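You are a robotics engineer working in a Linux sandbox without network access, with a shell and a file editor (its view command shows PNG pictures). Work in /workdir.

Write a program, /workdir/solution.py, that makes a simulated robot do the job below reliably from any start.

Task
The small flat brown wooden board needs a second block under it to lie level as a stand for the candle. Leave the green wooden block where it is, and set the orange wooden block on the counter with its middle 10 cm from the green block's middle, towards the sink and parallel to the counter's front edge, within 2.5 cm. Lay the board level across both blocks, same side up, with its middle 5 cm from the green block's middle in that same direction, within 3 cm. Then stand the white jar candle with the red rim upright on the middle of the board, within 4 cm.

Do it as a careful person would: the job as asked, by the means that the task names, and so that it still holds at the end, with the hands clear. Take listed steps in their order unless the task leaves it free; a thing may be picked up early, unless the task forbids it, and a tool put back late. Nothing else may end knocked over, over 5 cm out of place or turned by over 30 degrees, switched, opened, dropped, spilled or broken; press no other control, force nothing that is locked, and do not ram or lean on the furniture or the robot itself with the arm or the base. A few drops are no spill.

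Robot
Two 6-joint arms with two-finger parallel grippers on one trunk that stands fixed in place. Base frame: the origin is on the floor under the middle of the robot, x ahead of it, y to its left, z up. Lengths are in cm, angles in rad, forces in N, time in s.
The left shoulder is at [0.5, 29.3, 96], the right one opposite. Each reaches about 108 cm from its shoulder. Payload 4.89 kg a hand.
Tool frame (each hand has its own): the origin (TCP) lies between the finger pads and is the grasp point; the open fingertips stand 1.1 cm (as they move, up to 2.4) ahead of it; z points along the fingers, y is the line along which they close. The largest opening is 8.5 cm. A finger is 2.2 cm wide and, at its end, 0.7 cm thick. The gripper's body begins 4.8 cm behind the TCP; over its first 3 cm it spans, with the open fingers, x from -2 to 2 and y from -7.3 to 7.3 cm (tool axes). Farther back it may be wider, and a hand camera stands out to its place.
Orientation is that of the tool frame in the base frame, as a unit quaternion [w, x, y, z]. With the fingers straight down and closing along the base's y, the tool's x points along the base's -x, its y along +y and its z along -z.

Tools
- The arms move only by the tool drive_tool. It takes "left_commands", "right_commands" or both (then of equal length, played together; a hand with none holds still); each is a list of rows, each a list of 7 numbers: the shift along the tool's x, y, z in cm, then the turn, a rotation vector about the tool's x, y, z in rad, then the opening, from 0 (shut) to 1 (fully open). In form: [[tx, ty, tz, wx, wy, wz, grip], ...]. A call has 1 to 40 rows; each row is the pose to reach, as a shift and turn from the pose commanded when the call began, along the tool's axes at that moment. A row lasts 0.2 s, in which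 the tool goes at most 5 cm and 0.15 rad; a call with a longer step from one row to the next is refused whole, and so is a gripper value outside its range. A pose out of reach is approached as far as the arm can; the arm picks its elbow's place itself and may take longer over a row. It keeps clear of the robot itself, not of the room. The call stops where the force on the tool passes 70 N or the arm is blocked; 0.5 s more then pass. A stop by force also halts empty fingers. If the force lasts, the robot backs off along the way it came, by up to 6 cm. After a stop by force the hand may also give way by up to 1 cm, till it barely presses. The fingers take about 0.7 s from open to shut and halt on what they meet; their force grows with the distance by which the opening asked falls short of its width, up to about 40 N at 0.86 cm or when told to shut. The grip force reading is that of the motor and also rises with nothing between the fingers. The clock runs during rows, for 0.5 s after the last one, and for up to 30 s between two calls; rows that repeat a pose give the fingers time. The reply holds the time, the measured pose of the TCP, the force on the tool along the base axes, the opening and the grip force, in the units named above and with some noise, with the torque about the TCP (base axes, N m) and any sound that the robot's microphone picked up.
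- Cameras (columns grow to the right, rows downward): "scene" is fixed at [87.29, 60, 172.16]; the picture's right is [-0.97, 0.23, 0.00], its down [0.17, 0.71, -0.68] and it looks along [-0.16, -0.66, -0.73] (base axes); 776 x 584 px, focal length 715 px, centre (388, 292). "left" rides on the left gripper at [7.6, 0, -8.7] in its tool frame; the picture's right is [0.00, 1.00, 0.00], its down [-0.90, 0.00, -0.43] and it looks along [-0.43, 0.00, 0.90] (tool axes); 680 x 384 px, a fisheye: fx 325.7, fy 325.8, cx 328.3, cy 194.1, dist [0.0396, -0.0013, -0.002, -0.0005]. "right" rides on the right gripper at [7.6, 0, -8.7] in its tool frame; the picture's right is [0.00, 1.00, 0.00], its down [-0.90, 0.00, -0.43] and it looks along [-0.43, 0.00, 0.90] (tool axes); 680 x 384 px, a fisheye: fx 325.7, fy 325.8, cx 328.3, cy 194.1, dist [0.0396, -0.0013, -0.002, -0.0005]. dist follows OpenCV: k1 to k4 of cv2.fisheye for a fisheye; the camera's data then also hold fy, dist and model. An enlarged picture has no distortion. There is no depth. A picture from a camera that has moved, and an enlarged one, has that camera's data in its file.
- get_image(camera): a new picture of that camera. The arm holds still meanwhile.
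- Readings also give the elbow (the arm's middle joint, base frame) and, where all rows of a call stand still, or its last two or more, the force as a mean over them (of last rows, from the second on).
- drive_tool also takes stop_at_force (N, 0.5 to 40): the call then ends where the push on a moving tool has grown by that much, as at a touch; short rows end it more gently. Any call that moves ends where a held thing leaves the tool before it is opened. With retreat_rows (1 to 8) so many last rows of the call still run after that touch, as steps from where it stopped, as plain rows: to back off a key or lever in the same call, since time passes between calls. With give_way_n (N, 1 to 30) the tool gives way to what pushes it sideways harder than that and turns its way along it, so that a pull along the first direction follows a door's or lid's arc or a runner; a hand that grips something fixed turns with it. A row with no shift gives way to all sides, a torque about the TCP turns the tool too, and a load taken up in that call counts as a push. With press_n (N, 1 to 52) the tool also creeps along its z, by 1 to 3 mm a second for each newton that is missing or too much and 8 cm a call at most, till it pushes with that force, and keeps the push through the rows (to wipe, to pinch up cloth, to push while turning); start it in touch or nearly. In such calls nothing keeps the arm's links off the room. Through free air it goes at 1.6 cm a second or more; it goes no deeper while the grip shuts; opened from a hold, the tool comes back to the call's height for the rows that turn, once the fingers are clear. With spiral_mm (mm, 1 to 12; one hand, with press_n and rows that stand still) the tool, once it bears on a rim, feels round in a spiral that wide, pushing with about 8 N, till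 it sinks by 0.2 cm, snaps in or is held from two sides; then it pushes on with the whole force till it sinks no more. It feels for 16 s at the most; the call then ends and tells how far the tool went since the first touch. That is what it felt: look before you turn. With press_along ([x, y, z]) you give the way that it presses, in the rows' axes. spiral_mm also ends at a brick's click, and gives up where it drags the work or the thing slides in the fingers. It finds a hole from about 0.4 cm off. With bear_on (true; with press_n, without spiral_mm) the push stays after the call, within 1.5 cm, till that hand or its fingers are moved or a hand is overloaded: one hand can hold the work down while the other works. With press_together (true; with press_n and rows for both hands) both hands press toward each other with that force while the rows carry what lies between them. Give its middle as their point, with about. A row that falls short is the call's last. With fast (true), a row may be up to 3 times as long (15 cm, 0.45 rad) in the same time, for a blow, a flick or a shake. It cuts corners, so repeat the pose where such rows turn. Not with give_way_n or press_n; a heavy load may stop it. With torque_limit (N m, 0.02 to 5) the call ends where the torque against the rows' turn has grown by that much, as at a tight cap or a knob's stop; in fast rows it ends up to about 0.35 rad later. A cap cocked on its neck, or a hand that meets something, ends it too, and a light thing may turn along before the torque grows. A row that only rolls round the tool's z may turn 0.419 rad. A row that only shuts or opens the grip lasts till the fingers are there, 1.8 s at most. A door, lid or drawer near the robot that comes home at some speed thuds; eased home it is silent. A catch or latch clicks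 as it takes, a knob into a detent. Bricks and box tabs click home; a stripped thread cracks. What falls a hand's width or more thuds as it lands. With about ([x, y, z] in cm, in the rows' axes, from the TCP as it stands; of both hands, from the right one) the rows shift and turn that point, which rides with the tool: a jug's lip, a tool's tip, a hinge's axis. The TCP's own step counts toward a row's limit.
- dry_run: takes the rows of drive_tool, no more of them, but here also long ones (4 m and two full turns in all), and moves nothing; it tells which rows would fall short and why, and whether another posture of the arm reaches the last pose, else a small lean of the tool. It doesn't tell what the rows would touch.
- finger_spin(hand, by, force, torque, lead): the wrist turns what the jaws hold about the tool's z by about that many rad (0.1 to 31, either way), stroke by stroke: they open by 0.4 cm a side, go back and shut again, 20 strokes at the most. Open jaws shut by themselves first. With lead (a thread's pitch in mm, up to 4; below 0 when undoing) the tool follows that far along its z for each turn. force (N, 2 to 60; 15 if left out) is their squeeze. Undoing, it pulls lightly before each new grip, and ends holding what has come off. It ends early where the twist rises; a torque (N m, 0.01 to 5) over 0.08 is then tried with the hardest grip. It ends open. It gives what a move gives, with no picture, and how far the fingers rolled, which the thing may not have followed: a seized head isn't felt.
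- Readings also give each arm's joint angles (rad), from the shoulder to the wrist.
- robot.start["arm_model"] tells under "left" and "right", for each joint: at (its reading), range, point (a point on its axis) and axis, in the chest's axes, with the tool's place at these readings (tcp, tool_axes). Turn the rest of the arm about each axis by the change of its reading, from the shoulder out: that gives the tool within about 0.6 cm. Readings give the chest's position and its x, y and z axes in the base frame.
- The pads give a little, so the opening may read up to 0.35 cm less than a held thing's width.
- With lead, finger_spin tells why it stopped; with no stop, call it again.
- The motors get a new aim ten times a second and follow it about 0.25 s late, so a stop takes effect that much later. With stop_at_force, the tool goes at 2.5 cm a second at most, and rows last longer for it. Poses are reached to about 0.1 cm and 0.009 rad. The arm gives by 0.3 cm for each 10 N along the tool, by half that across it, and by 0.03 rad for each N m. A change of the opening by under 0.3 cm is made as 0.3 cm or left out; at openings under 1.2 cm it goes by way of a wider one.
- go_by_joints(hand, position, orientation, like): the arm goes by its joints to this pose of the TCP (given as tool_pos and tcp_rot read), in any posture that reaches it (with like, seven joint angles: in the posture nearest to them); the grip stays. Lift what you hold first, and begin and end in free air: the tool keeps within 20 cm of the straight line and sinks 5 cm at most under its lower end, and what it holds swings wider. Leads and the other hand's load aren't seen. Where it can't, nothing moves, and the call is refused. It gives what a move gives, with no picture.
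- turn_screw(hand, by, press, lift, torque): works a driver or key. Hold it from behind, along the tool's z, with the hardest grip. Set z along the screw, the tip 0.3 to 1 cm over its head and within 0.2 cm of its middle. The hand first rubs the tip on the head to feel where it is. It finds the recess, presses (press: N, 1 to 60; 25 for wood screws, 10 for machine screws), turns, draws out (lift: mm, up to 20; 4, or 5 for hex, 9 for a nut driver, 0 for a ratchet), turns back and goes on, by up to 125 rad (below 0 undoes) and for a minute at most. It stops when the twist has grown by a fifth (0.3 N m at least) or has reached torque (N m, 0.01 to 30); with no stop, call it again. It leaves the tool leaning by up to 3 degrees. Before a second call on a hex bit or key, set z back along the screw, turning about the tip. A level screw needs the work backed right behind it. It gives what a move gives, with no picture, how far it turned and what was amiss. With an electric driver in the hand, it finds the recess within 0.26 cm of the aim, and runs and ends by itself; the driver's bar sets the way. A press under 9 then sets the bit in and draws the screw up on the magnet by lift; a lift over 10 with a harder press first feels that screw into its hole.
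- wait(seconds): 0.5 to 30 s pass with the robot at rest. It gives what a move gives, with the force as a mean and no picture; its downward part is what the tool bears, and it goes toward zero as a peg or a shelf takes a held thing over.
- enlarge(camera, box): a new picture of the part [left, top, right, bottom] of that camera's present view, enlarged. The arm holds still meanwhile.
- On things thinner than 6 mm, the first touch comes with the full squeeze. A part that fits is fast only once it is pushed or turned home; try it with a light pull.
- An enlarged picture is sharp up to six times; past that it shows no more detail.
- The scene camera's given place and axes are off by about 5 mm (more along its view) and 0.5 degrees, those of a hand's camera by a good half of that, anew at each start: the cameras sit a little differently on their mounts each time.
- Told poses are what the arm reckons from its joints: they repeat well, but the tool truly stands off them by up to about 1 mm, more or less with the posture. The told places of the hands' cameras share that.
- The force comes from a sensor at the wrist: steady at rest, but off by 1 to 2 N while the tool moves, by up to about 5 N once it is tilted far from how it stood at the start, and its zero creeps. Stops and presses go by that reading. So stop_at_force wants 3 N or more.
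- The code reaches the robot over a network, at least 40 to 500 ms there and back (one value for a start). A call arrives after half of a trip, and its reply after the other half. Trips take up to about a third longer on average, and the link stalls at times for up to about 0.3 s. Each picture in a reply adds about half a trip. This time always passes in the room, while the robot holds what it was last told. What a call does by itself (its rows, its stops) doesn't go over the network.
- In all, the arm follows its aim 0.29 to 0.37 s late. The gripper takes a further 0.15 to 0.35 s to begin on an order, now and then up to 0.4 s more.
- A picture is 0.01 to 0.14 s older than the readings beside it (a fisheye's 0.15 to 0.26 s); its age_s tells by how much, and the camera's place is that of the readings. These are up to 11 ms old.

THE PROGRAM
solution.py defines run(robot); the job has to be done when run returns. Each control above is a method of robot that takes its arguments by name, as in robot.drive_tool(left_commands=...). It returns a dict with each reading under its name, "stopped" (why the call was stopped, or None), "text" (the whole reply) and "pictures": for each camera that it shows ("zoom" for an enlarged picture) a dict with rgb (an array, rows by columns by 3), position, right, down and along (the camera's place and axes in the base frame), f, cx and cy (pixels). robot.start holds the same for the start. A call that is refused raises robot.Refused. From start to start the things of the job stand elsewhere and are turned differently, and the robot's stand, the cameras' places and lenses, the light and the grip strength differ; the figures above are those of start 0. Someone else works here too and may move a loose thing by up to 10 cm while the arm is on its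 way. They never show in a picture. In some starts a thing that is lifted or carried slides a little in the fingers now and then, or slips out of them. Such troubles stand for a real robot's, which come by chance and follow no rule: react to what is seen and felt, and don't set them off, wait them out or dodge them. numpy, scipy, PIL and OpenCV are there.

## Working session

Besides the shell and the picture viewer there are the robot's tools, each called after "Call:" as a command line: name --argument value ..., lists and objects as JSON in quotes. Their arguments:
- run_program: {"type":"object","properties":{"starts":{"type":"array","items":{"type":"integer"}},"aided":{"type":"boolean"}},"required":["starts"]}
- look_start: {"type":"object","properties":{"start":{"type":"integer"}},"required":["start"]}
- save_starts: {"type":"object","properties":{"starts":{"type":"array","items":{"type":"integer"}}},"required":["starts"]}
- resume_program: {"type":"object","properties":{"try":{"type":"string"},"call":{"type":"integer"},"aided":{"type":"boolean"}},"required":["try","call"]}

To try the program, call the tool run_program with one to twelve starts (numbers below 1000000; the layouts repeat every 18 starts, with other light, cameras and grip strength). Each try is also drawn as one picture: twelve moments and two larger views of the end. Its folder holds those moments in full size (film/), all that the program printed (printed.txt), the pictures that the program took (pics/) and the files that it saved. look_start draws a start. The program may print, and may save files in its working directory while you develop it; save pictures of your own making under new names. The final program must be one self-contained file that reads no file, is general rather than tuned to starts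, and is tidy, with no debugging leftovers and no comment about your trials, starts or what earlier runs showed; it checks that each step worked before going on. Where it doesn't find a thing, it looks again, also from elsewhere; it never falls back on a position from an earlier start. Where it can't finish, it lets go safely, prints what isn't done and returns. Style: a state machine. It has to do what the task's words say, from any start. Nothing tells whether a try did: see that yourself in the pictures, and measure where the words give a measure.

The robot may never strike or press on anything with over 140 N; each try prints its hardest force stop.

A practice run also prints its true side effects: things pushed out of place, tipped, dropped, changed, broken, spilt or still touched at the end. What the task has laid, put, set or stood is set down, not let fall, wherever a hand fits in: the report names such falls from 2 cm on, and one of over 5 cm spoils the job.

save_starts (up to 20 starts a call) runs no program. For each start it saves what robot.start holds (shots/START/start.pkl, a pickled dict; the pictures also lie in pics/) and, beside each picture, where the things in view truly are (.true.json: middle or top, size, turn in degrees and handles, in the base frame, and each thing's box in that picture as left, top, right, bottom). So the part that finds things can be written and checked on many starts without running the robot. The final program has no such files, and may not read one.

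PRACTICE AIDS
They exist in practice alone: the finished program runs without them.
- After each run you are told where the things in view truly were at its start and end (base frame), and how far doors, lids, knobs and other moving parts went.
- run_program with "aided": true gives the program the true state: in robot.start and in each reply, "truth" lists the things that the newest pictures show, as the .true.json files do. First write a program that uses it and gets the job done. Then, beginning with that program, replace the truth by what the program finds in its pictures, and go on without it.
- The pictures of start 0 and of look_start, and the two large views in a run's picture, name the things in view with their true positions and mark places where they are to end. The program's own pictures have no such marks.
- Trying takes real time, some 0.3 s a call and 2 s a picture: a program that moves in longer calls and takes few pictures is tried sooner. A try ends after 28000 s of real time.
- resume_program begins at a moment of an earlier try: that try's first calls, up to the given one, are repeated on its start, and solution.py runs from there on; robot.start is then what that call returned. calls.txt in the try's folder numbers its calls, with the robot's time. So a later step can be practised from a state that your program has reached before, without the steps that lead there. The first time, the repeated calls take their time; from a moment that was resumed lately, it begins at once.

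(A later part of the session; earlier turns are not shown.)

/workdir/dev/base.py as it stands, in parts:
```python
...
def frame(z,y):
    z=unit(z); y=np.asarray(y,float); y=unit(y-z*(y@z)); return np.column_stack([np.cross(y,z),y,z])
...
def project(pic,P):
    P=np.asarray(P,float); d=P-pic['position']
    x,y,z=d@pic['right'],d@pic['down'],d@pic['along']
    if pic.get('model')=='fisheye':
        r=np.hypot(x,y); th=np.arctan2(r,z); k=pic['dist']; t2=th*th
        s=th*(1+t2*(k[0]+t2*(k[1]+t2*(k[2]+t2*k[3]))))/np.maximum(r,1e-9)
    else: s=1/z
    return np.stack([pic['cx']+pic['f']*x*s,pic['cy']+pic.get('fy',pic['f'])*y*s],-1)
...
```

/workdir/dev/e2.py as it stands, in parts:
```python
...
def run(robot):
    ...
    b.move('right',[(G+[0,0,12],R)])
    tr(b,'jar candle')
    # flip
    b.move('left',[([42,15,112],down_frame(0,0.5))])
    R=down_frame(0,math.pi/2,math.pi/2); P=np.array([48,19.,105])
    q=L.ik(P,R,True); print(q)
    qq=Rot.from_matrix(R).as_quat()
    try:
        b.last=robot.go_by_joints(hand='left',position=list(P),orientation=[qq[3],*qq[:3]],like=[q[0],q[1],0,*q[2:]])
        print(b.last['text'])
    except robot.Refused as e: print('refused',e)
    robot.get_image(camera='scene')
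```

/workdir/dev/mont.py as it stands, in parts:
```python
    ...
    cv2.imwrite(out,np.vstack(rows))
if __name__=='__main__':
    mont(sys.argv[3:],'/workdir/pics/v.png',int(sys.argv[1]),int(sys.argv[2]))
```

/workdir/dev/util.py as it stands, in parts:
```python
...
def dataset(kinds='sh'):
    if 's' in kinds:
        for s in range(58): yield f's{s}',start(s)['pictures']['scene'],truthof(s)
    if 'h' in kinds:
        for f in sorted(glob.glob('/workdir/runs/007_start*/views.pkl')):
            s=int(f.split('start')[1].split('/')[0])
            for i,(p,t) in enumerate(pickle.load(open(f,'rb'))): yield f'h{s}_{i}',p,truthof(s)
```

View /workdir/pics/v.png

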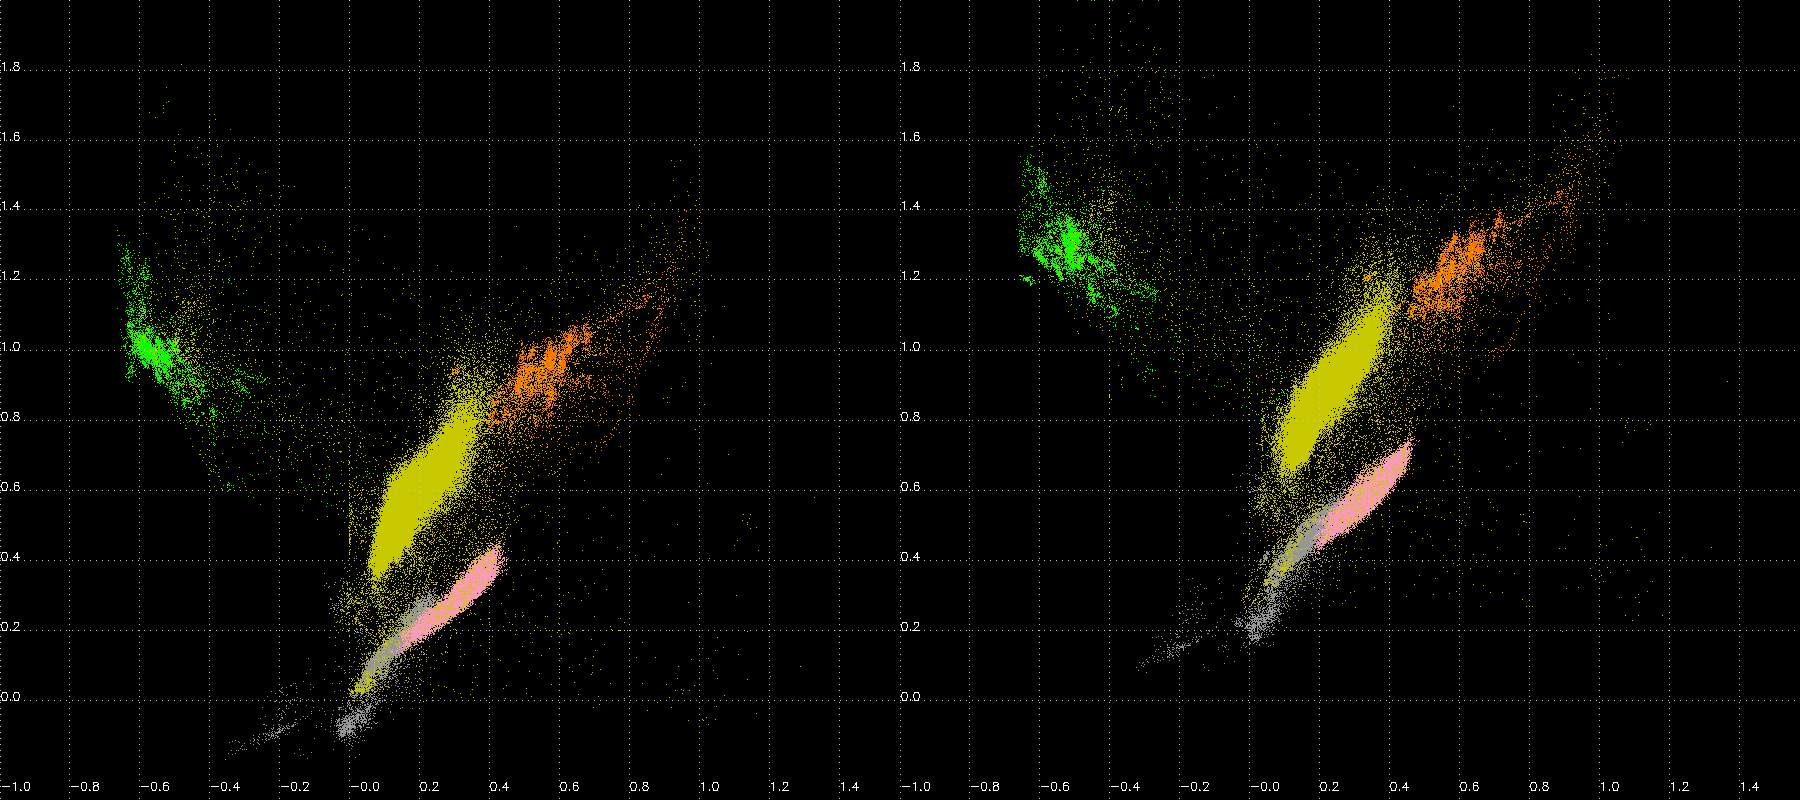

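```bash
cd /workdir/dev; python3 - <<'E'
from base import *; from util import *
def samp(p,P):
    uv=project(p,P); H,W=p['rgb'].shape[:2]
    ok=(uv[:,0]>1)&(uv[:,0]<W-2)&(uv[:,1]>1)&(uv[:,1]<(H-2 if 'dist' not in p else 230))
    im=cv2.GaussianBlur(p['rgb'].astype(np.float32),(0,0),0.8)
    return im[uv[ok,1].round().astype(int),uv[ok,0].round().astype(int)]
def grid(c,dx,dy,z,n=12):
    X,Y=np.meshgrid(np.linspace(-dx,dx,n),np.linspace(-dy,dy,n)); return np.stack([X.ravel()+c[0],Y.ravel()+c[1],X.ravel()*0+z],-1)
canv=np.zeros((3,600,600,3),np.uint8)
cols={'counter':(0,200,200),'orange':(0,110,255),'board':(200,150,255),'green':(0,255,0),'rim':(0,0,255),'floor':(150,150,150)}
for name,p,T in dataset():
    C=samp(p,grid(T['counter']+[-3,20,0],16,26,91,50))
    S={'counter':C[::3],'floor':samp(p,grid(T['counter']+[-40,10,0],10,30,91,7)),'orange':samp(p,grid(T['orange'],1,2.5,94.,7)),'board':samp(p,grid(T['board'],6.5,2.5,92.3))}
    for k,v in S.items():
        R,G,B=v.T
        hue=(G-B)/np.maximum(R-B,1); sat=(R-B)/(R+1)
        for j,(x,y) in enumerate([(R/260,hue/1.2),(R/260,sat),(hue/1.2,sat)]):
            canv[j,np.clip(599-y*600,0,599).astype(int),np.clip(x*600,0,599).astype(int)]=cols[k]
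for j,(sx,sy) in enumerate([(260,1.2),(260,1),(1.2,1)]):
    for a in np.arange(0,1,.1): canv[j,::6,int(a*600)]=200; cv2.putText(canv[j],'%.2f'%(a*sx),(int(a*600),595),0,.4,(255,255,255)); canv[j,599-int(a*600),::6]=200; cv2.putText(canv[j],'%.2f'%(a*sy),(0,599-int(a*600)),0,.4,(255,255,255))
cv2.imwrite('../pics/v.png',np.hstack(list(canv)))
E
```

```text
(no output)
```

View /workdir/pics/v.png

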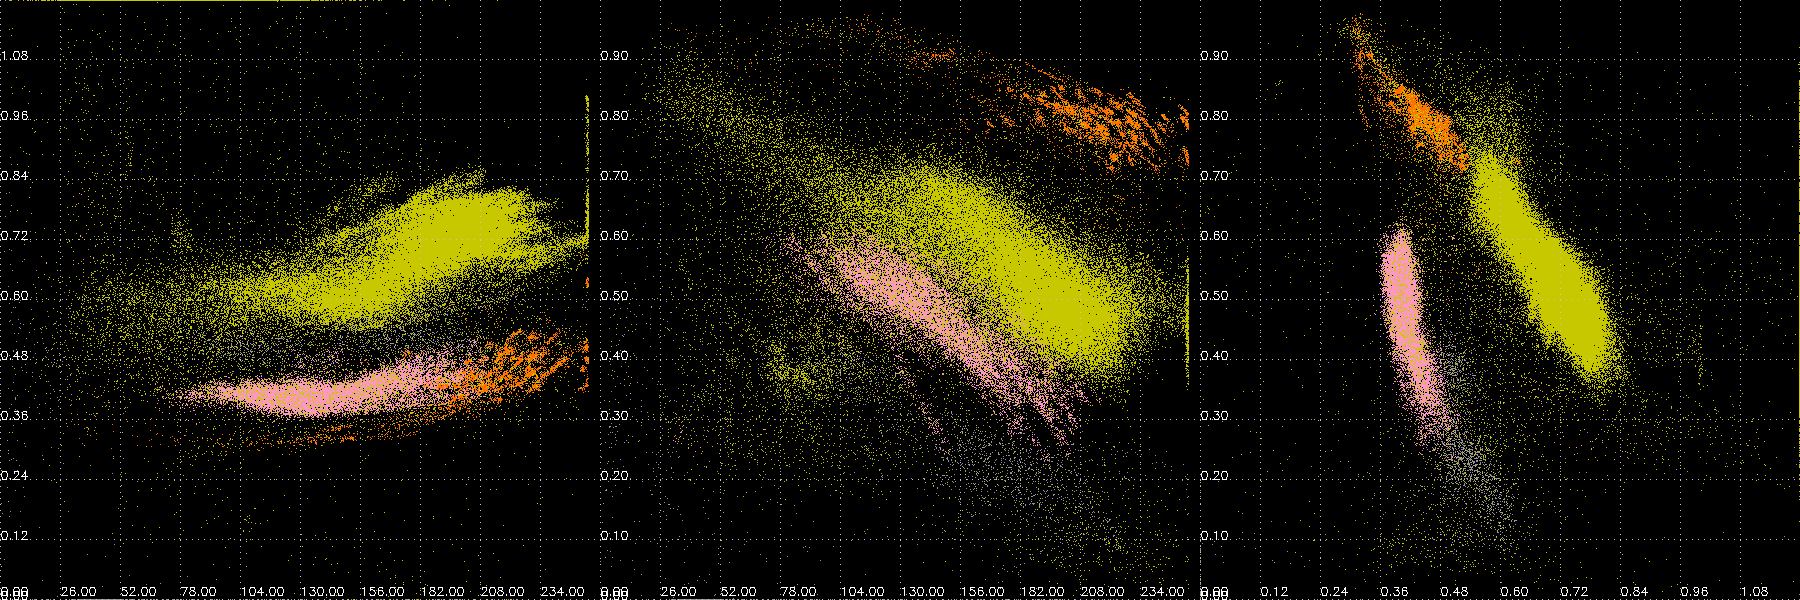

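```bash
mkdir -p /workdir/src; cd /workdir/src; cat > a_head.py <<'E'
"""Build a stand from two blocks and a board, and put the jar candle on it.

The orange block is pinched across its width.  The board is wider than the jaws, so it is drawn over the
counter's front edge and taken by its faces.  The jar is wider too and is carried by its wall.
Lengths are in cm and angles in rad, in the robot's base frame.
"""
import itertools
import math
from dataclasses import dataclass, replace

import cv2
import numpy as np
from scipy.spatial.transform import Rotation

# The room.
COUNTER_Z = 91.0
CABINET_Z = 129.5            # underside of the wall cabinets
CABINET_DEPTH = 30.0         # their doors, from the counter's front edge
CLUTTER_Z = COUNTER_Z + 20   # height allowed for whatever else stands on the counter
EDGE_TRIM = 0.4              # metal strip in front of the yellow top

# The things: length, width and height.
SIZE = {"green": (8.0, 4.0, 4.0), "orange": (8.0, 4.0, 4.0),
        "board": (17.4, 8.9, 1.3), "candle": (10.8, 10.8, 12.5)}
RIM_RADIUS = 5.1
BLOCK_TOP = COUNTER_Z + SIZE["green"][2]
STAND_TOP = BLOCK_TOP + SIZE["board"][2]

# The job.
BLOCK_OFFSET, BOARD_OFFSET = 10.0, 5.0

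HANDS = ("left", "right")
UP = np.array([0.0, 0.0, 1.0])


# ---------------------------------------------------------------- geometry

def norm(v):
    return float(np.linalg.norm(v))


def wrap(angle, period=2 * math.pi):
    return (angle + period / 2) % period - period / 2


def direction(yaw):
    return np.array([math.cos(yaw), math.sin(yaw), 0.0])


def at_height(point, z):
    return np.array([point[0], point[1], z])


def turn(vector):
    return Rotation.from_rotvec(vector).as_matrix()


def turn_between(first, second):
    """Rotation vector, in the first frame's axes, that leads to the second frame."""
    return Rotation.from_matrix(first.T @ second).as_rotvec()


def tool_axes(heading, lean, roll=0.0):
    """Fingers point down, then lean towards the heading.  Without roll they close level and across it."""
    return turn(heading * UP) @ turn([0, -lean, 0]) @ np.diag([-1.0, 1.0, -1.0]) @ turn(roll * UP)


@dataclass
class Thing:
    """One of the job's things; foot is the middle of its underside and yaw the way of its length."""
    name: str
    foot: np.ndarray
    yaw: float = 0.0
    seen: float = 1.0

    @property
    def top(self):
        return self.foot[2] + SIZE[self.name][2]

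    def corners(self):
        length, width, _ = SIZE[self.name]
        along, across = direction(self.yaw) * length / 2, direction(self.yaw + math.pi / 2) * width / 2
        return self.foot + np.array([along + across, along - across, -along - across, -along + across])

    def distance(self, points):
        """Signed distance of points from the thing's surface."""
        length, width, height = SIZE[self.name]
        offset = points - self.foot
        above = np.abs(offset[..., 2] - height / 2) - height / 2
        if self.name == "candle":
            return box_distance(np.hypot(offset[..., 0], offset[..., 1]) - width / 2, above)
        return box_distance(np.abs(offset @ direction(self.yaw)) - length / 2,
                            np.abs(offset @ direction(self.yaw + math.pi / 2)) - width / 2, above)


def box_distance(*gaps):
    """Signed distance from a box, given the gap to it along each of its axes."""
    gaps = np.array(gaps)
    return np.sqrt((np.maximum(gaps, 0) ** 2).sum(0)) + np.minimum(gaps.max(0), 0)


@dataclass
class Edge:
    """The counter's front edge; heading points into the counter, and the sink lies to the left of that."""
    point: np.ndarray
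    heading: float

    @property
    def inward(self):
        return direction(self.heading)

    @property
    def sinkward(self):
        return direction(self.heading + math.pi / 2)

    def depth(self, points):
        return (points - self.point) @ self.inward

    def along(self, points):
        return (points - self.point) @ self.sinkward

    def place(self, depth, along, z):
        return at_height(self.point + depth * self.inward + along * self.sinkward, z)


E
cat > b_vision.py <<'E'
# ------------------------------------------------------------------ vision

class Grid:
    """A raster laid on a level plane: columns run along x and rows along y."""

    def __init__(self, low, high, z, step):
        self.low, self.z, self.step = np.array(low[:2], float), z, step
        x, y = np.meshgrid(np.arange(low[0], high[0], step), np.arange(low[1], high[1], step))
        self.points = np.stack([x, y, np.full_like(x, z)], -1)

    @classmethod
    def around(cls, point, half, z, step):
        return cls(point[:2] - half, point[:2] + half, z, step)

    @classmethod
    def workspace(cls, z, step):
        return cls((40, -75), (125, 65), z, step)

    def point(self, column, row):
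        return at_height(self.low + self.step * np.array([column, row]), self.z)


class View:
    """One picture, sorted into the colours that matter, with the means to find things in it."""

    def __init__(self, picture):
        self.picture = picture
        self.eye = np.asarray(picture["position"], float)
        rgb = cv2.GaussianBlur(picture["rgb"].astype(np.float32), (0, 0), 0.7)
        red, green, blue = rgb[..., 0], rgb[..., 1], rgb[..., 2]
        hue = (green - blue) / np.maximum(red - blue, 1)
        saturation = (red - blue) / np.maximum(red, 1)
        # Bright colours come out paler and yellower, so the limits follow the brightness.
        yellow = hue > 0.48 + 0.12 * (np.maximum(red - 100, 0) / 155) ** 1.5
        vivid = saturation > 0.90 - 0.0013 * red
        warm = ~yellow & (hue > 0.2) & (red > 30)
        masks = {
            "counter": yellow & (hue < 1.05) & (saturation > 0.62 - 0.0016 * red) & (red > 30),
            "orange": warm & vivid,
            "board": warm & ~vivid & (saturation > 0.56 - 0.0017 * red),
            "green": (green > 1.15 * red + 2) & (green > 1.6 * blue + 4),
            "candle": (hue < 0.24) & (saturation > 0.3) & (red - green > 18),
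            "picture": np.ones(red.shape, bool),
        }
        self.masks = {name: mask.astype(np.float32) for name, mask in masks.items()}

    def pixels(self, points):
        camera, offset = self.picture, points - self.eye
        x, y, z = (offset @ np.asarray(camera[axis]) for axis in ("right", "down", "along"))
        if camera.get("model") == "fisheye":
            radius = np.maximum(np.hypot(x, y), 1e-6)
            angle = np.minimum(np.arctan2(radius, z), 1.5)
            scale = angle * np.polyval([*camera["dist"][::-1], 1], angle ** 2) / radius
        else:
            scale = 1 / np.maximum(z, 1e-3)
        return (camera["cx"] + camera["f"] * x * scale,
                camera["cy"] + camera.get("fy", camera["f"]) * y * scale)

    def sample(self, grid, *names):
        """The named masks as they fall on the grid."""
        u, v = (np.clip(c, -10, 5000).astype(np.float32) for c in self.pixels(grid.points))
        return [cv2.remap(self.masks[name], u, v, cv2.INTER_LINEAR) for name in names]

    def cast(self, points, z):
        """Where the lines of sight through the points meet a level plane."""
        ray = points - self.eye
        return self.eye + ray * ((z - self.eye[2]) / ray[..., 2])[..., None]

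    def find_edge(self):
        """Fit a line to where the yellow top begins, seen from the robot."""
        grid = Grid.workspace(COUNTER_Z, 0.2)
        top, shown = self.sample(grid, "counter", "picture")
        solid = cv2.morphologyEx((top > 0.5).astype(np.uint8), cv2.MORPH_OPEN, np.ones((5, 11), np.uint8))
        rows = np.arange(len(solid))
        first = solid.argmax(1)
        valid = (first > 5) & (shown[rows, np.maximum(first - 5, 0)] > 0.9)
        x, y = grid.points[rows, first][valid, :2].T
        best = np.zeros(0, bool)
        for i, j in itertools.combinations(range(0, len(x), 20), 2):
            slope = (x[j] - x[i]) / (y[j] - y[i])
            near = np.abs(x[i] + slope * (y - y[i]) - x) < 0.4
            if abs(slope) < 0.6 and near.sum() > best.sum():
                best = near
        if best.sum() * grid.step < 25:
            return None
        slope, start = np.polyfit(y[best], x[best], 1)
        return Edge(np.array([start - grid.step / 2 - EDGE_TRIM, 0.0, COUNTER_Z]), -math.atan(slope))

    def find(self, name, base, edge, near=None):
        """The thing, taken to stand at height base: anywhere on the counter, or within 15 cm of near."""
        top = base + SIZE[name][2]
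        if self.eye[2] < top + 3:
            return None
        grid = Grid.workspace(top, 0.4) if near is None else Grid.around(near, 24, top, 0.4)
        colour, = self.sample(grid, name)
        depth = edge.depth(grid.points)
        colour *= (depth > -3) & (depth < 52)
        if name == "candle":
            likeness, fit = self.ring_match(colour, grid.step), self.fit_rim
        else:
            size = int(SIZE[name][1] / grid.step) | 1
            likeness, fit = cv2.blur(colour, (size, size)), self.fit_box
        found = []
        for _ in range(3):
            _, peak, _, spot = cv2.minMaxLoc(likeness)
            if peak < 0.2:
                break
            found.append(fit(name, at_height(grid.point(*spot), base)))
            cv2.circle(likeness, spot, int(0.7 * SIZE[name][0] / grid.step), 0, -1)
        found = [thing for thing in found if thing and -1 < edge.depth(thing.foot) < 48
                 and (near is None or norm((thing.foot - near)[:2]) < 15)]
        return max(found, key=lambda thing: thing.seen, default=None)

    def silhouette(self, thing, step, half, grow=0.0):
        """The box's outline in the plane of its top, as an image about the middle of that top."""
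        top = thing.corners() + UP * SIZE[thing.name][2]
        outline = np.vstack([top, self.cast(thing.corners(), thing.top)])[:, :2] - thing.foot[:2]
        hull = cv2.convexHull((outline / step + half).astype(np.float32))[:, 0]
        x, y = np.meshgrid(*[np.arange(2 * half + 1, dtype=np.float32)] * 2)
        inside = np.full(x.shape, np.inf, np.float32)
        for start, end in zip(hull, np.roll(hull, -1, 0)):
            dx, dy = (end - start) / max(norm(end - start), 1e-6)
            inside = np.minimum(inside, dx * (y - start[1]) - dy * (x - start[0]))
        return np.clip(inside + grow / step + 0.5, 0, 1)

    def fit_box(self, name, foot):
        """Place the box's outline so that it covers its own colour and none of the bare counter."""
        length, width, height = SIZE[name]
        thing = Thing(name, foot)
        slant = norm((foot - self.eye)[:2]) / (self.eye[2] - foot[2])
        reach = math.hypot(length, width) / 2 + min(height * slant, 12) + 1.5
        for step, search, turns in ((0.4, 0.5 * length, np.radians(np.arange(-90, 90, 6))),
                                    (0.2, 1.6, np.radians(np.arange(-9, 10, 1.5))),
                                    (0.1, 1.2, np.radians(np.arange(-2, 3, 1)))):
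            half, slack = int(reach / step), int(search / step)
            grid = Grid.around(thing.foot, (half + slack) * step + 1e-6, thing.top, step)
            own, bare = self.sample(grid, name, "counter")
            evidence = 1.05 * own - bare - 0.05
            shapes = [self.silhouette(replace(thing, yaw=thing.yaw + t), step, half) for t in turns]
            scores = np.array([cv2.matchTemplate(evidence, shape, cv2.TM_CCORR) / shape.sum() for shape in shapes])
            k, rows, columns = np.nonzero(scores >= scores.max() - 0.004)
            spread = step * math.hypot(np.ptp(rows), np.ptp(columns))
            if np.ptp(turns[k]) > 1.0:
                k = k[:1]
            thing = Thing(name, at_height(grid.point(columns.mean() + half, rows.mean() + half), foot[2]),
                          wrap(thing.yaw + turns[k].mean(), math.pi), float(scores.max()))
        own, bare = self.sample(Grid.around(thing.foot, half * step + 1e-6, thing.top, step), name, "counter")
        shape = self.silhouette(thing, step, half, -0.3)
        halo = self.silhouette(thing, step, half, 1.2) - self.silhouette(thing, step, half, 0.4)
        misfit = (bare * shape).sum() / shape.sum() + (own * halo).sum() / halo.sum()
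        if thing.seen < 0.3 or misfit > 0.15 or spread > 1.2:
            return None
        return replace(thing, seen=thing.seen - misfit)

    @staticmethod
    def ring_match(red, step):
        """How much of a rim-sized red ring, with no red just inside it, lies about each point."""
        half = int(RIM_RADIUS / step) + 3
        radius = step * np.hypot(*np.mgrid[-half:half + 1, -half:half + 1])
        ring, inner = np.abs(radius - RIM_RADIUS) < 0.4, np.abs(radius - 0.7 * RIM_RADIUS) < 0.6
        kernel = (ring / ring.sum() - inner / inner.sum()).astype(np.float32)
        return cv2.filter2D(cv2.dilate(red, np.ones((2, 2))), -1, kernel, borderType=cv2.BORDER_CONSTANT)

    def fit_rim(self, name, foot):
        """Fit a circle to the red rim; it has its true size only if the jar stands upright at that height."""
        grid = Grid.around(foot, 8, foot[2] + SIZE[name][2] - 0.25, 0.1)
        points = grid.points[self.sample(grid, name)[0] > 0.4][:, :2]
        middle, radius = foot[:2], RIM_RADIUS
        for band in (1.0, 0.8, 0.6, 0.5):
            rim = points[np.abs(np.linalg.norm(points - middle, axis=1) - radius) < band]
            if len(rim) < 60:
                return None
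            fit = np.linalg.lstsq(np.column_stack([2 * rim, np.ones(len(rim))]), (rim ** 2).sum(1), rcond=None)[0]
            middle, radius = fit[:2], math.sqrt(fit[2] + fit[:2] @ fit[:2])
        offset = rim - middle
        true = np.abs(np.linalg.norm(offset, axis=1) - radius) < 0.15
        sectors = np.histogram(np.arctan2(offset[true, 1], offset[true, 0]), 36, (-math.pi, math.pi))[0]
        seen = float((sectors > 5).mean())
        if seen < 0.5 or abs(radius - RIM_RADIUS) > 0.35:
            return None
        return Thing(name, at_height(middle, foot[2]), 0.0, seen)


E
cd ../dev; cat > tvis.py <<'E'
import time,sys
exec(open('/workdir/src/a_head.py').read()+open('/workdir/src/b_vision.py').read())
from util import *
from collections import defaultdict
E=defaultdict(list); t0=time.time(); n=0
for tag,p,T in dataset(sys.argv[1] if len(sys.argv)>1 else 'sh'):
    v=View(p); e=v.find_edge(); ex=T['counter'][0]-21.5; kind=tag[0]+(tag[-1] if tag[0]=='h' else ''); n+=1
    if e is None: E[kind,'edge-miss'].append(tag)
    else:
        yy=v.eye[1] if tag[0]=='h' else 0
        E[kind,'edge'].append([-e.depth(np.array([ex,yy,91])),math.degrees(e.heading)])
    e=Edge(np.array([ex,0,91]),0)
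    for name in SIZE:
        th=v.find(name,91,e)
        if name not in T: continue
        if th is None: E[kind,name+'-miss'].append(tag); continue
        d=(th.foot-T[name])[:2]; yaw=0 if name=='candle' else math.degrees(wrap(th.yaw-(0 if name=='board' else math.pi/2),math.pi))
        if norm(d)>(3 if tag[0]=='s' else 1.5) or abs(yaw)>6: print('BAD',tag,name,d.round(1),round(yaw),round(th.seen,2))
        else: E[kind,name].append([*d,yaw,th.seen])
print('time/pic',(time.time()-t0)/n)
np.set_printoptions(precision=2,suppress=True)
for k in sorted(E):
    if 'miss' in k[1]: print(k,' '.join(E[k]))
    else: a=np.array(E[k]); print(k,len(a),'mean',a.mean(0),'sd',a.std(0),'max',np.abs(a).max(0)[:-1],'min',a[:,-1].min().round(2))
E
python3 tvis.py
```

```text
BAD s11 candle [ 0.6 -3.8] 0 0.97
BAD s28 orange [-1.9 -2.4] -2 0.94
BAD s37 green [0.7 1.1] -6 0.71
BAD s55 candle [ 0.7 -3. ] 0 0.56
BAD s56 green [1.2 2.2] -7 0.8
BAD s56 board [0.7 4.5] -1 0.52
BAD h1_2 orange [ 0.5 -0.7] 8 0.44
BAD h17_2 green [0.1 0.2] 7 0.84
BAD h2_1 green [-0.7  0. ] 7 0.79
BAD h2_2 green [-0.5  0.3] 10 0.85
BAD h3_2 orange [0.6 0.2] 8 0.4
BAD h4_3 board [0.7 1.8] -1 0.74
time/pic 0.582126462234641
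('h0', 'board') 9 mean [ 0.12 -0.19  0.45  0.81] sd [0.43 0.26 0.84 0.06] max [0.81 0.71 1.75] min 0.71
('h0', 'board-miss') h3_0 h6_0 h9_0
('h0', 'candle') 2 mean [-0.09  0.14  0.    0.83] sd [0.17 0.02 0.   0.17] max [0.27 0.16 0.  ] min 0.67
('h0', 'candle-miss') h0_0 h1_0 h12_0 h16_0 h17_0 h3_0 h4_0 h5_0 h6_0 h9_0
('h0', 'edge') 12 mean [-0.14 -0.09] sd [0.27 0.23] max [0.73] min -0.65
('h0', 'green') 12 mean [ 0.02 -0.25  2.54  0.86] sd [0.4  0.35 1.48 0.03] max [0.68 0.89 4.66] min 0.81
('h0', 'orange') 12 mean [ 0.06 -0.05  2.16  0.87] sd [0.32 0.34 1.24 0.07] max [0.6  0.82 5.  ] min 0.69
('h1', 'board') 8 mean [0.09 0.81 0.88 0.66] sd [0.33 0.45 1.65 0.1 ] max [0.53 1.3  4.4 ] min 0.48
('h1', 'board-miss') h15_1 h16_1 h6_1 h9_1
('h1', 'candle') 11 mean [ 0.1  -0.2   0.    0.99] sd [0.36 0.23 0.   0.03] max [0.56 0.63 0.  ] min 0.89
('h1', 'candle-miss') h6_1
('h1', 'edge') 12 mean [-0.42 -0.09] sd [0.25 0.26] max [0.75] min -0.43
('h1', 'green') 11 mean [-0.09 -0.05 -0.22  0.84] sd [0.31 0.22 2.74 0.05] max [0.54 0.35 4.4 ] min 0.73
('h1', 'orange') 12 mean [-0.15 -0.1  -0.18  0.9 ] sd [0.3  0.22 0.95 0.04] max [0.55 0.38 2.05] min 0.84
('h2', 'board') 12 mean [ 0.01 -0.14  0.22  0.84] sd [0.31 0.23 0.52 0.06] max [0.62 0.68 1.27] min 0.73
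('h2', 'candle-miss') h0_2 h1_2 h12_2 h15_2 h16_2 h17_2 h2_2 h3_2 h4_2 h5_2 h6_2 h9_2
('h2', 'edge') 3 mean [0.03 0.05] sd [0.09 0.14] max [0.14] min -0.12
('h2', 'edge-miss') h0_2 h12_2 h15_2 h16_2 h3_2 h4_2 h5_2 h6_2 h9_2
('h2', 'green') 6 mean [-0.01 -0.1   2.62  0.84] sd [0.37 0.58 1.66 0.08] max [0.63 0.88 5.22] min 0.68
('h2', 'green-miss') h12_2 h4_2 h5_2 h9_2
('h2', 'orange') 2 mean [-0.   -0.43  1.9   0.95] sd [0.1  0.13 0.15 0.04] max [0.1  0.56 2.05] min 0.91
('h2', 'orange-miss') h0_2 h12_2 h15_2 h17_2 h2_2 h4_2 h6_2 h9_2
('h3', 'board') 6 mean [ 0.15  0.67 -0.69  0.57] sd [0.34 0.58 2.14 0.11] max [0.5  1.44 3.72] min 0.41
('h3', 'board-miss') h16_3 h2_3 h3_3 h5_3 h9_3
('h3', 'candle') 12 mean [ 0.12 -0.14  0.    1.  ] sd [0.35 0.23 0.   0.  ] max [0.77 0.54 0.  ] min 1.0
('h3', 'edge') 8 mean [-0.4  -0.12] sd [0.25 0.32] max [0.79] min -0.5
('h3', 'edge-miss') h0_3 h2_3 h3_3 h6_3
('h3', 'green') 12 mean [-0.14 -0.03 -1.04  0.83] sd [0.34 0.23 2.64 0.05] max [0.9  0.38 5.25] min 0.74
('h3', 'orange') 11 mean [-0.11 -0.   -0.24  0.93] sd [0.3  0.25 0.74 0.04] max [0.5  0.38 1.5 ] min 0.85
('h3', 'orange-miss') h0_3
('s', 'board') 52 mean [ 0.08 -0.05 -0.08  0.78] sd [0.68 0.83 0.84 0.12] max [1.61 1.98 2.4 ] min 0.51
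('s', 'board-miss') s14 s20 s34 s42 s44
('s', 'candle') 53 mean [ 0.02 -0.5   0.    0.88] sd [0.76 1.12 0.   0.14] max [1.96 2.67 0.  ] min 0.5
('s', 'candle-miss') s19 s29 s37
('s', 'edge') 58 mean [-0.29 -0.04] sd [0.7  0.32] max [2.11] min -0.8
('s', 'green') 41 mean [-0.03 -0.21 -0.94  0.84] sd [0.63 0.92 2.4  0.06] max [1.29 2.42 4.75] min 0.6
('s', 'orange') 56 mean [ 0.11 -0.26 -0.68  0.9 ] sd [0.68 0.96 1.91 0.06] max [1.58 2.41 5.5 ] min 0.64
('s', 'orange-miss') s1
```

```bash
cd /workdir/dev; cat > vmask.py <<'E'
import sys
exec(open('/workdir/src/a_head.py').read()+open('/workdir/src/b_vision.py').read())
from util import *
def tile(p,c,z,half=14,step=0.1):
    v=View(p); g=Grid.around(np.array(c,float),half,z,step)
    u,w=(a.astype(np.float32) for a in v.pixels(g.points))
    im=cv2.remap(p['rgb'],u,w,cv2.INTER_LINEAR)[...,::-1]
    m=np.zeros(im.shape,np.float32)
    for n,col in [('counter',(0,160,160)),('orange',(0,110,255)),('board',(200,150,255)),('green',(0,255,0)),('candle',(0,0,255))]:
        m+=v.sample(g,n)[0][...,None]*col
    return np.vstack([im,m.clip(0,255).astype(np.uint8)])
if __name__=='__main__':
    D={t:(p,T) for t,p,T in dataset()}
    ims=[]
    for a in sys.argv[1:]:
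        t,n=a.split(':'); p,T=D[t]; i=tile(p,T[n],91+SIZE[n][2],half=14 if n=='board' else 9,step=0.125 if n=='board' else 9/112); cv2.putText(i,a,(2,12),0,.45,(255,255,0)); ims.append(i[:448,:224])
    while len(ims)%8: ims.append(ims[0]*0)
    cv2.imwrite('/workdir/pics/v.png',np.vstack([np.hstack(ims[k:k+8]) for k in range(0,len(ims),8)]))
E
python3 vmask.py h3_0:board h6_0:board h9_0:board s14:board s20:board s34:board s42:board s56:board h2_1:green h17_2:green s37:green s1:orange s19:candle s29:candle h6_1:candle s37:candle
```

```text
(no output)
```

View /workdir/pics/v.png

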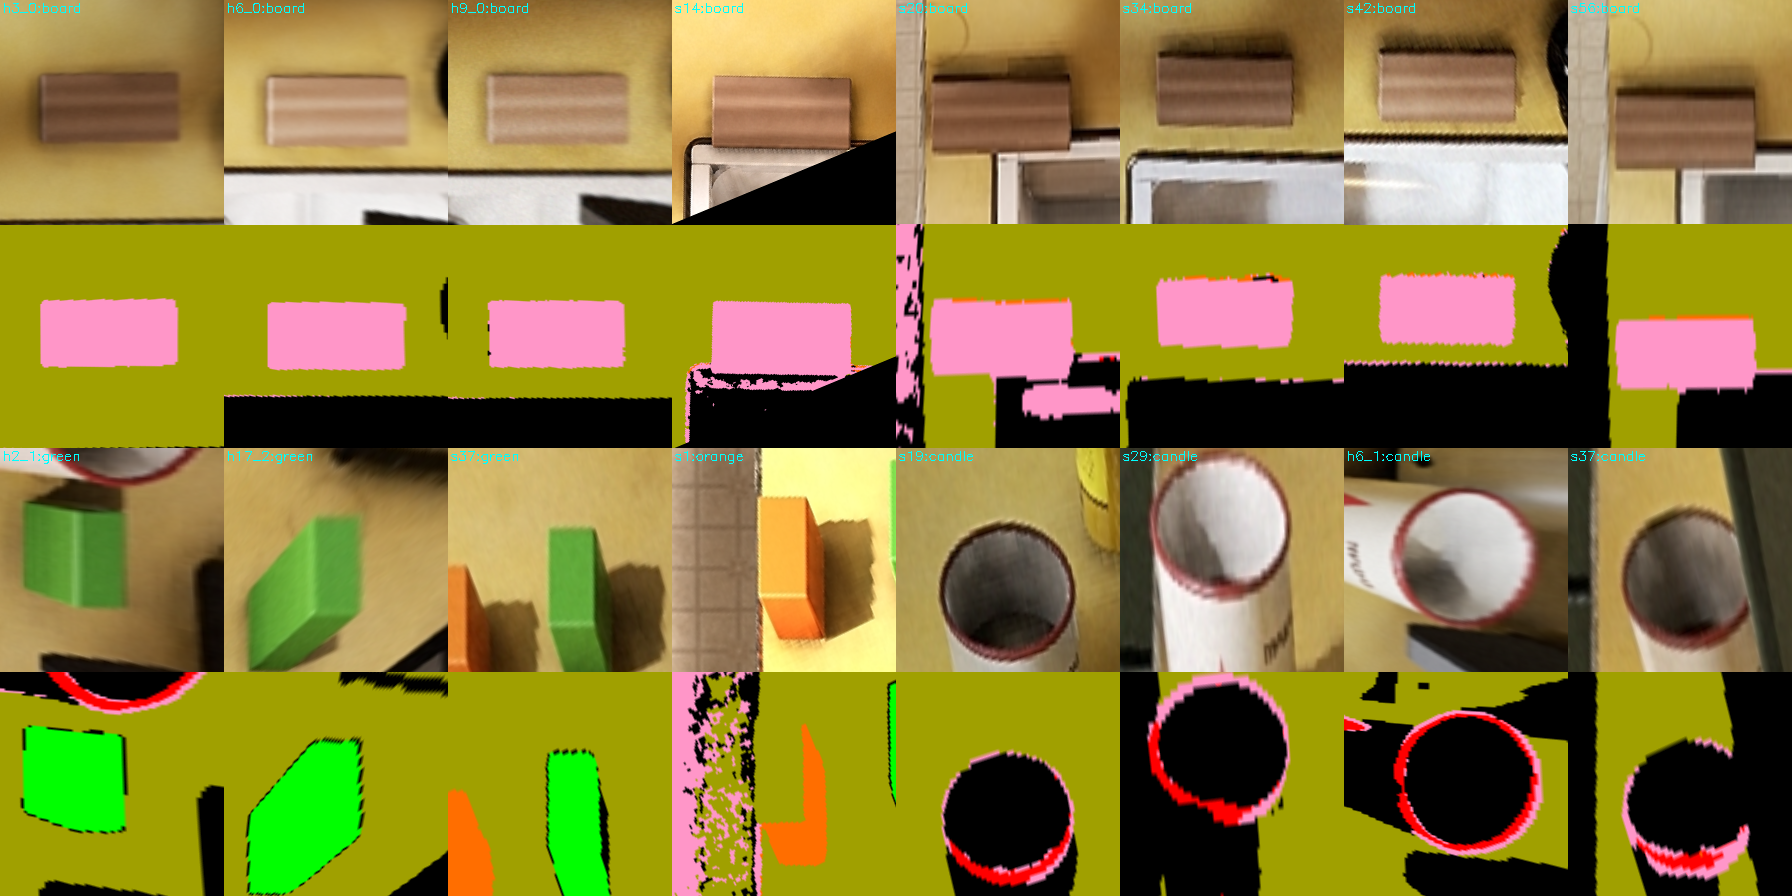

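```bash
cd /workdir/src; python3 - <<'E'
t=open('b_vision.py').read()
t=t.replace('''        vivid = saturation > 0.90 - 0.0013 * red
        warm''','''        vivid = saturation > 0.90 - 0.0013 * red
        yellow &= ~((red > 248) & (saturation > 0.62) & (hue < 0.72))
        warm''')
t=t.replace('''            "candle": (hue < 0.24) & (saturation > 0.3) & (red - green > 18),
''','''            "reddish": (hue < 0.44) & (saturation > 0.2),
            "redness": np.log((red + 8) / (green + 8)),
''')
t=t.replace('''        colour, = self.sample(grid, name)
        depth = edge.depth(grid.points)
        colour *= (depth > -3) & (depth < 52)
''','''        colour = self.red_lines(grid) if name == "candle" else self.sample(grid, name)[0]
        depth = edge.depth(grid.points)
        colour *= (depth > (-3 if name == "candle" else -0.5)) & (depth < 52)
''')
old=t[t.index('    def silhouette('):t.index('    @staticmethod\n    def ring_match')]
new='''    def silhouette(self, thing, step, half):
        """How far each point lies inside the box's outline, as an image about the middle of its top."""
        corners = thing.corners()
        lower = self.cast(corners + UP * 0.4, thing.top)
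        outline = np.vstack([corners, lower])[:, :2] - thing.foot[:2]
        hull = cv2.convexHull(outline.astype(np.float32))[:, 0]
        x, y = np.meshgrid(*[step * np.arange(-half, half + 1, dtype=np.float32)] * 2)
        inside = np.full(x.shape, np.inf, np.float32)
        for start, end in zip(hull, np.roll(hull, -1, 0)):
            dx, dy = (end - start) / max(norm(end - start), 1e-6)
            inside = np.minimum(inside, dx * (y - start[1]) - dy * (x - start[0]))
        return inside

    def fit_box(self, name, foot):
        """Place the box's outline so that it covers its own colour and none of the bare counter."""
        length, width, height = SIZE[name]
        thing = Thing(name, foot)
        slant = norm((foot - self.eye)[:2]) / (self.eye[2] - foot[2])
        reach = math.hypot(length, width) / 2 + min(height * slant, 12) + 1.5
        for step, search, turns in ((0.4, 0.5 * length, np.radians(np.arange(-90, 90, 6))),
                                    (0.2, 1.6, np.radians(np.arange(-8, 9, 2))),
                                    (0.1, 1.2, np.radians(np.arange(-2, 3, 1)))):
            half, slack = int(reach / step), int(search / step)
            grid = Grid.around(thing.foot, (half + slack) * step + 1e-6, thing.top, step)
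            own, bare = self.sample(grid, name, "counter")
            evidence = 1.05 * own - bare - 0.05
            shapes = [np.clip((self.silhouette(replace(thing, yaw=thing.yaw + t), step, half) + 0.1) / 0.5, 0, 1)
                      for t in turns]
            area = np.mean([shape.sum() for shape in shapes])
            scores = np.array([cv2.matchTemplate(evidence, shape, cv2.TM_CCORR) for shape in shapes]) / area
            k, rows, columns = np.nonzero(scores >= scores.max() - 0.003)
            spread = step * math.hypot(np.ptp(rows), np.ptp(columns))
            if np.ptp(turns[k]) > 1.0:
                k = k[:1]
            thing = Thing(name, at_height(grid.point(columns.mean() + half, rows.mean() + half), foot[2]),
                          wrap(thing.yaw + turns[k].mean(), math.pi))
        own, bare = self.sample(Grid.around(thing.foot, half * step + 1e-6, thing.top, step), name, "counter")
        inside = self.silhouette(thing, step, half)
        core, halo = inside > 0.5, (inside < -0.4) & (inside > -1.2)
        seen, misfit = own[core].mean(), bare[core].mean() + own[halo].mean()
        if seen < 0.3 or misfit > 0.15 or spread > 1.2:
            return None
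        return replace(thing, seen=float(seen - misfit))

    def red_lines(self, grid):
        """Where the grid crosses something red and narrow."""
        redness, reddish = self.sample(grid, "redness", "reddish")
        size = int(2.0 / grid.step) | 1
        ridge = cv2.morphologyEx(redness, cv2.MORPH_TOPHAT, np.ones((size, size), np.uint8))
        nearby = cv2.dilate(ridge, np.ones((size // 2, size // 2), np.uint8))
        return ((ridge > 0.1) & (ridge > 0.6 * nearby) & (reddish > 0.4)).astype(np.float32)

'''
t=t.replace(old,new)
t=t.replace("points = grid.points[self.sample(grid, name)[0] > 0.4][:, :2]","points = grid.points[self.red_lines(grid) > 0][:, :2]")
open('b_vision.py','w').write(t)
E
cd ../dev; sed -i "s/('candle',(0,0,255))\]/('reddish',(0,0,60))]/" vmask.py; python3 tvis.py | grep -v "edge\|h2', '.*miss\|h0', 'candle-miss"
```

```text
BAD s3 orange [ 0.1 -0.5] 8 0.94
BAD s20 orange [-0.6 -0. ] 6 0.99
BAD s42 board [-1. -3.] 0 0.9
BAD s56 board [0.7 3.6] 0 0.83
BAD h15_2 orange [0.2 1.2] 8 0.31
BAD h5_2 green [0.6 0. ] 12 0.32
time/pic 0.4623586929069375
('h0', 'board') 12 mean [ 0.   -0.26  0.28  0.98] sd [0.39 0.23 0.53 0.02] max [0.9  0.7  1.33] min 0.93
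('h0', 'candle') 4 mean [-0.06 -0.11  0.    0.78] sd [0.18 0.13 0.   0.17] max [0.24 0.29 0.  ] min 0.58
('h0', 'green') 12 mean [-0.12 -0.11 -0.67  1.  ] sd [0.4  0.35 0.65 0.  ] max [0.85 0.75 2.11] min 1.0
('h0', 'orange') 12 mean [-0.03  0.12 -0.91  0.99] sd [0.32 0.45 1.19 0.04] max [0.53 1.08 2.71] min 0.85
('h1', 'board') 12 mean [-0.13  0.08  0.36  0.93] sd [0.37 0.42 0.9  0.05] max [0.69 0.75 1.8 ] min 0.82
('h1', 'candle') 10 mean [ 0.12 -0.22  0.    0.99] sd [0.34 0.25 0.   0.03] max [0.59 0.7  0.  ] min 0.92
('h1', 'candle-miss') h5_1 h6_1
('h1', 'green') 12 mean [-0.29 -0.07  0.43  0.99] sd [0.37 0.21 0.54 0.02] max [1.   0.33 1.  ] min 0.92
('h1', 'orange') 12 mean [-0.24 -0.16  0.77  0.98] sd [0.31 0.25 0.79 0.02] max [0.73 0.55 2.33] min 0.94
('h2', 'board') 12 mean [-0.09 -0.17  0.16  0.99] sd [0.3  0.22 0.39 0.01] max [0.68 0.68 0.67] min 0.96
('h2', 'green') 8 mean [-0.14  0.14 -0.29  0.99] sd [0.41 0.51 1.17 0.04] max [0.79 0.84 1.83] min 0.89
('h2', 'orange') 4 mean [ 0.05  0.01 -1.27  0.76] sd [0.11 0.48 1.23 0.24] max [0.22 0.81 2.75] min 0.52
('h3', 'board') 12 mean [-0.06  0.16  0.11  0.82] sd [0.41 0.51 0.82 0.19] max [0.82 1.1  1.5 ] min 0.39
('h3', 'candle') 10 mean [ 0.07 -0.09  0.    1.  ] sd [0.29 0.19 0.   0.  ] max [0.53 0.4  0.  ] min 1.0
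('h3', 'candle-miss') h6_3 h9_3
('h3', 'green') 12 mean [-0.24 -0.11  0.26  0.99] sd [0.35 0.2  0.87 0.02] max [1.04 0.43 1.68] min 0.94
('h3', 'orange') 11 mean [-0.13 -0.08  1.19  0.99] sd [0.35 0.25 1.35 0.02] max [0.63 0.47 2.71] min 0.95
('h3', 'orange-miss') h0_3
('s', 'board') 55 mean [-0.02 -0.16  0.14  0.96] sd [0.71 0.81 0.69 0.07] max [1.79 2.48 2.74] min 0.61
('s', 'board-miss') s14
('s', 'candle') 55 mean [ 0.09 -0.48  0.    0.97] sd [0.74 1.19 0.   0.07] max [1.88 2.77 0.  ] min 0.5
('s', 'candle-miss') s11 s29 s55
('s', 'green') 43 mean [-0.01 -0.08 -0.1   1.  ] sd [0.63 0.99 1.2  0.  ] max [1.3  2.55 3.  ] min 0.98
('s', 'orange') 56 mean [ 0.09 -0.25  0.49  0.99] sd [0.73 0.99 1.96 0.02] max [1.9  2.42 4.4 ] min 0.92
```

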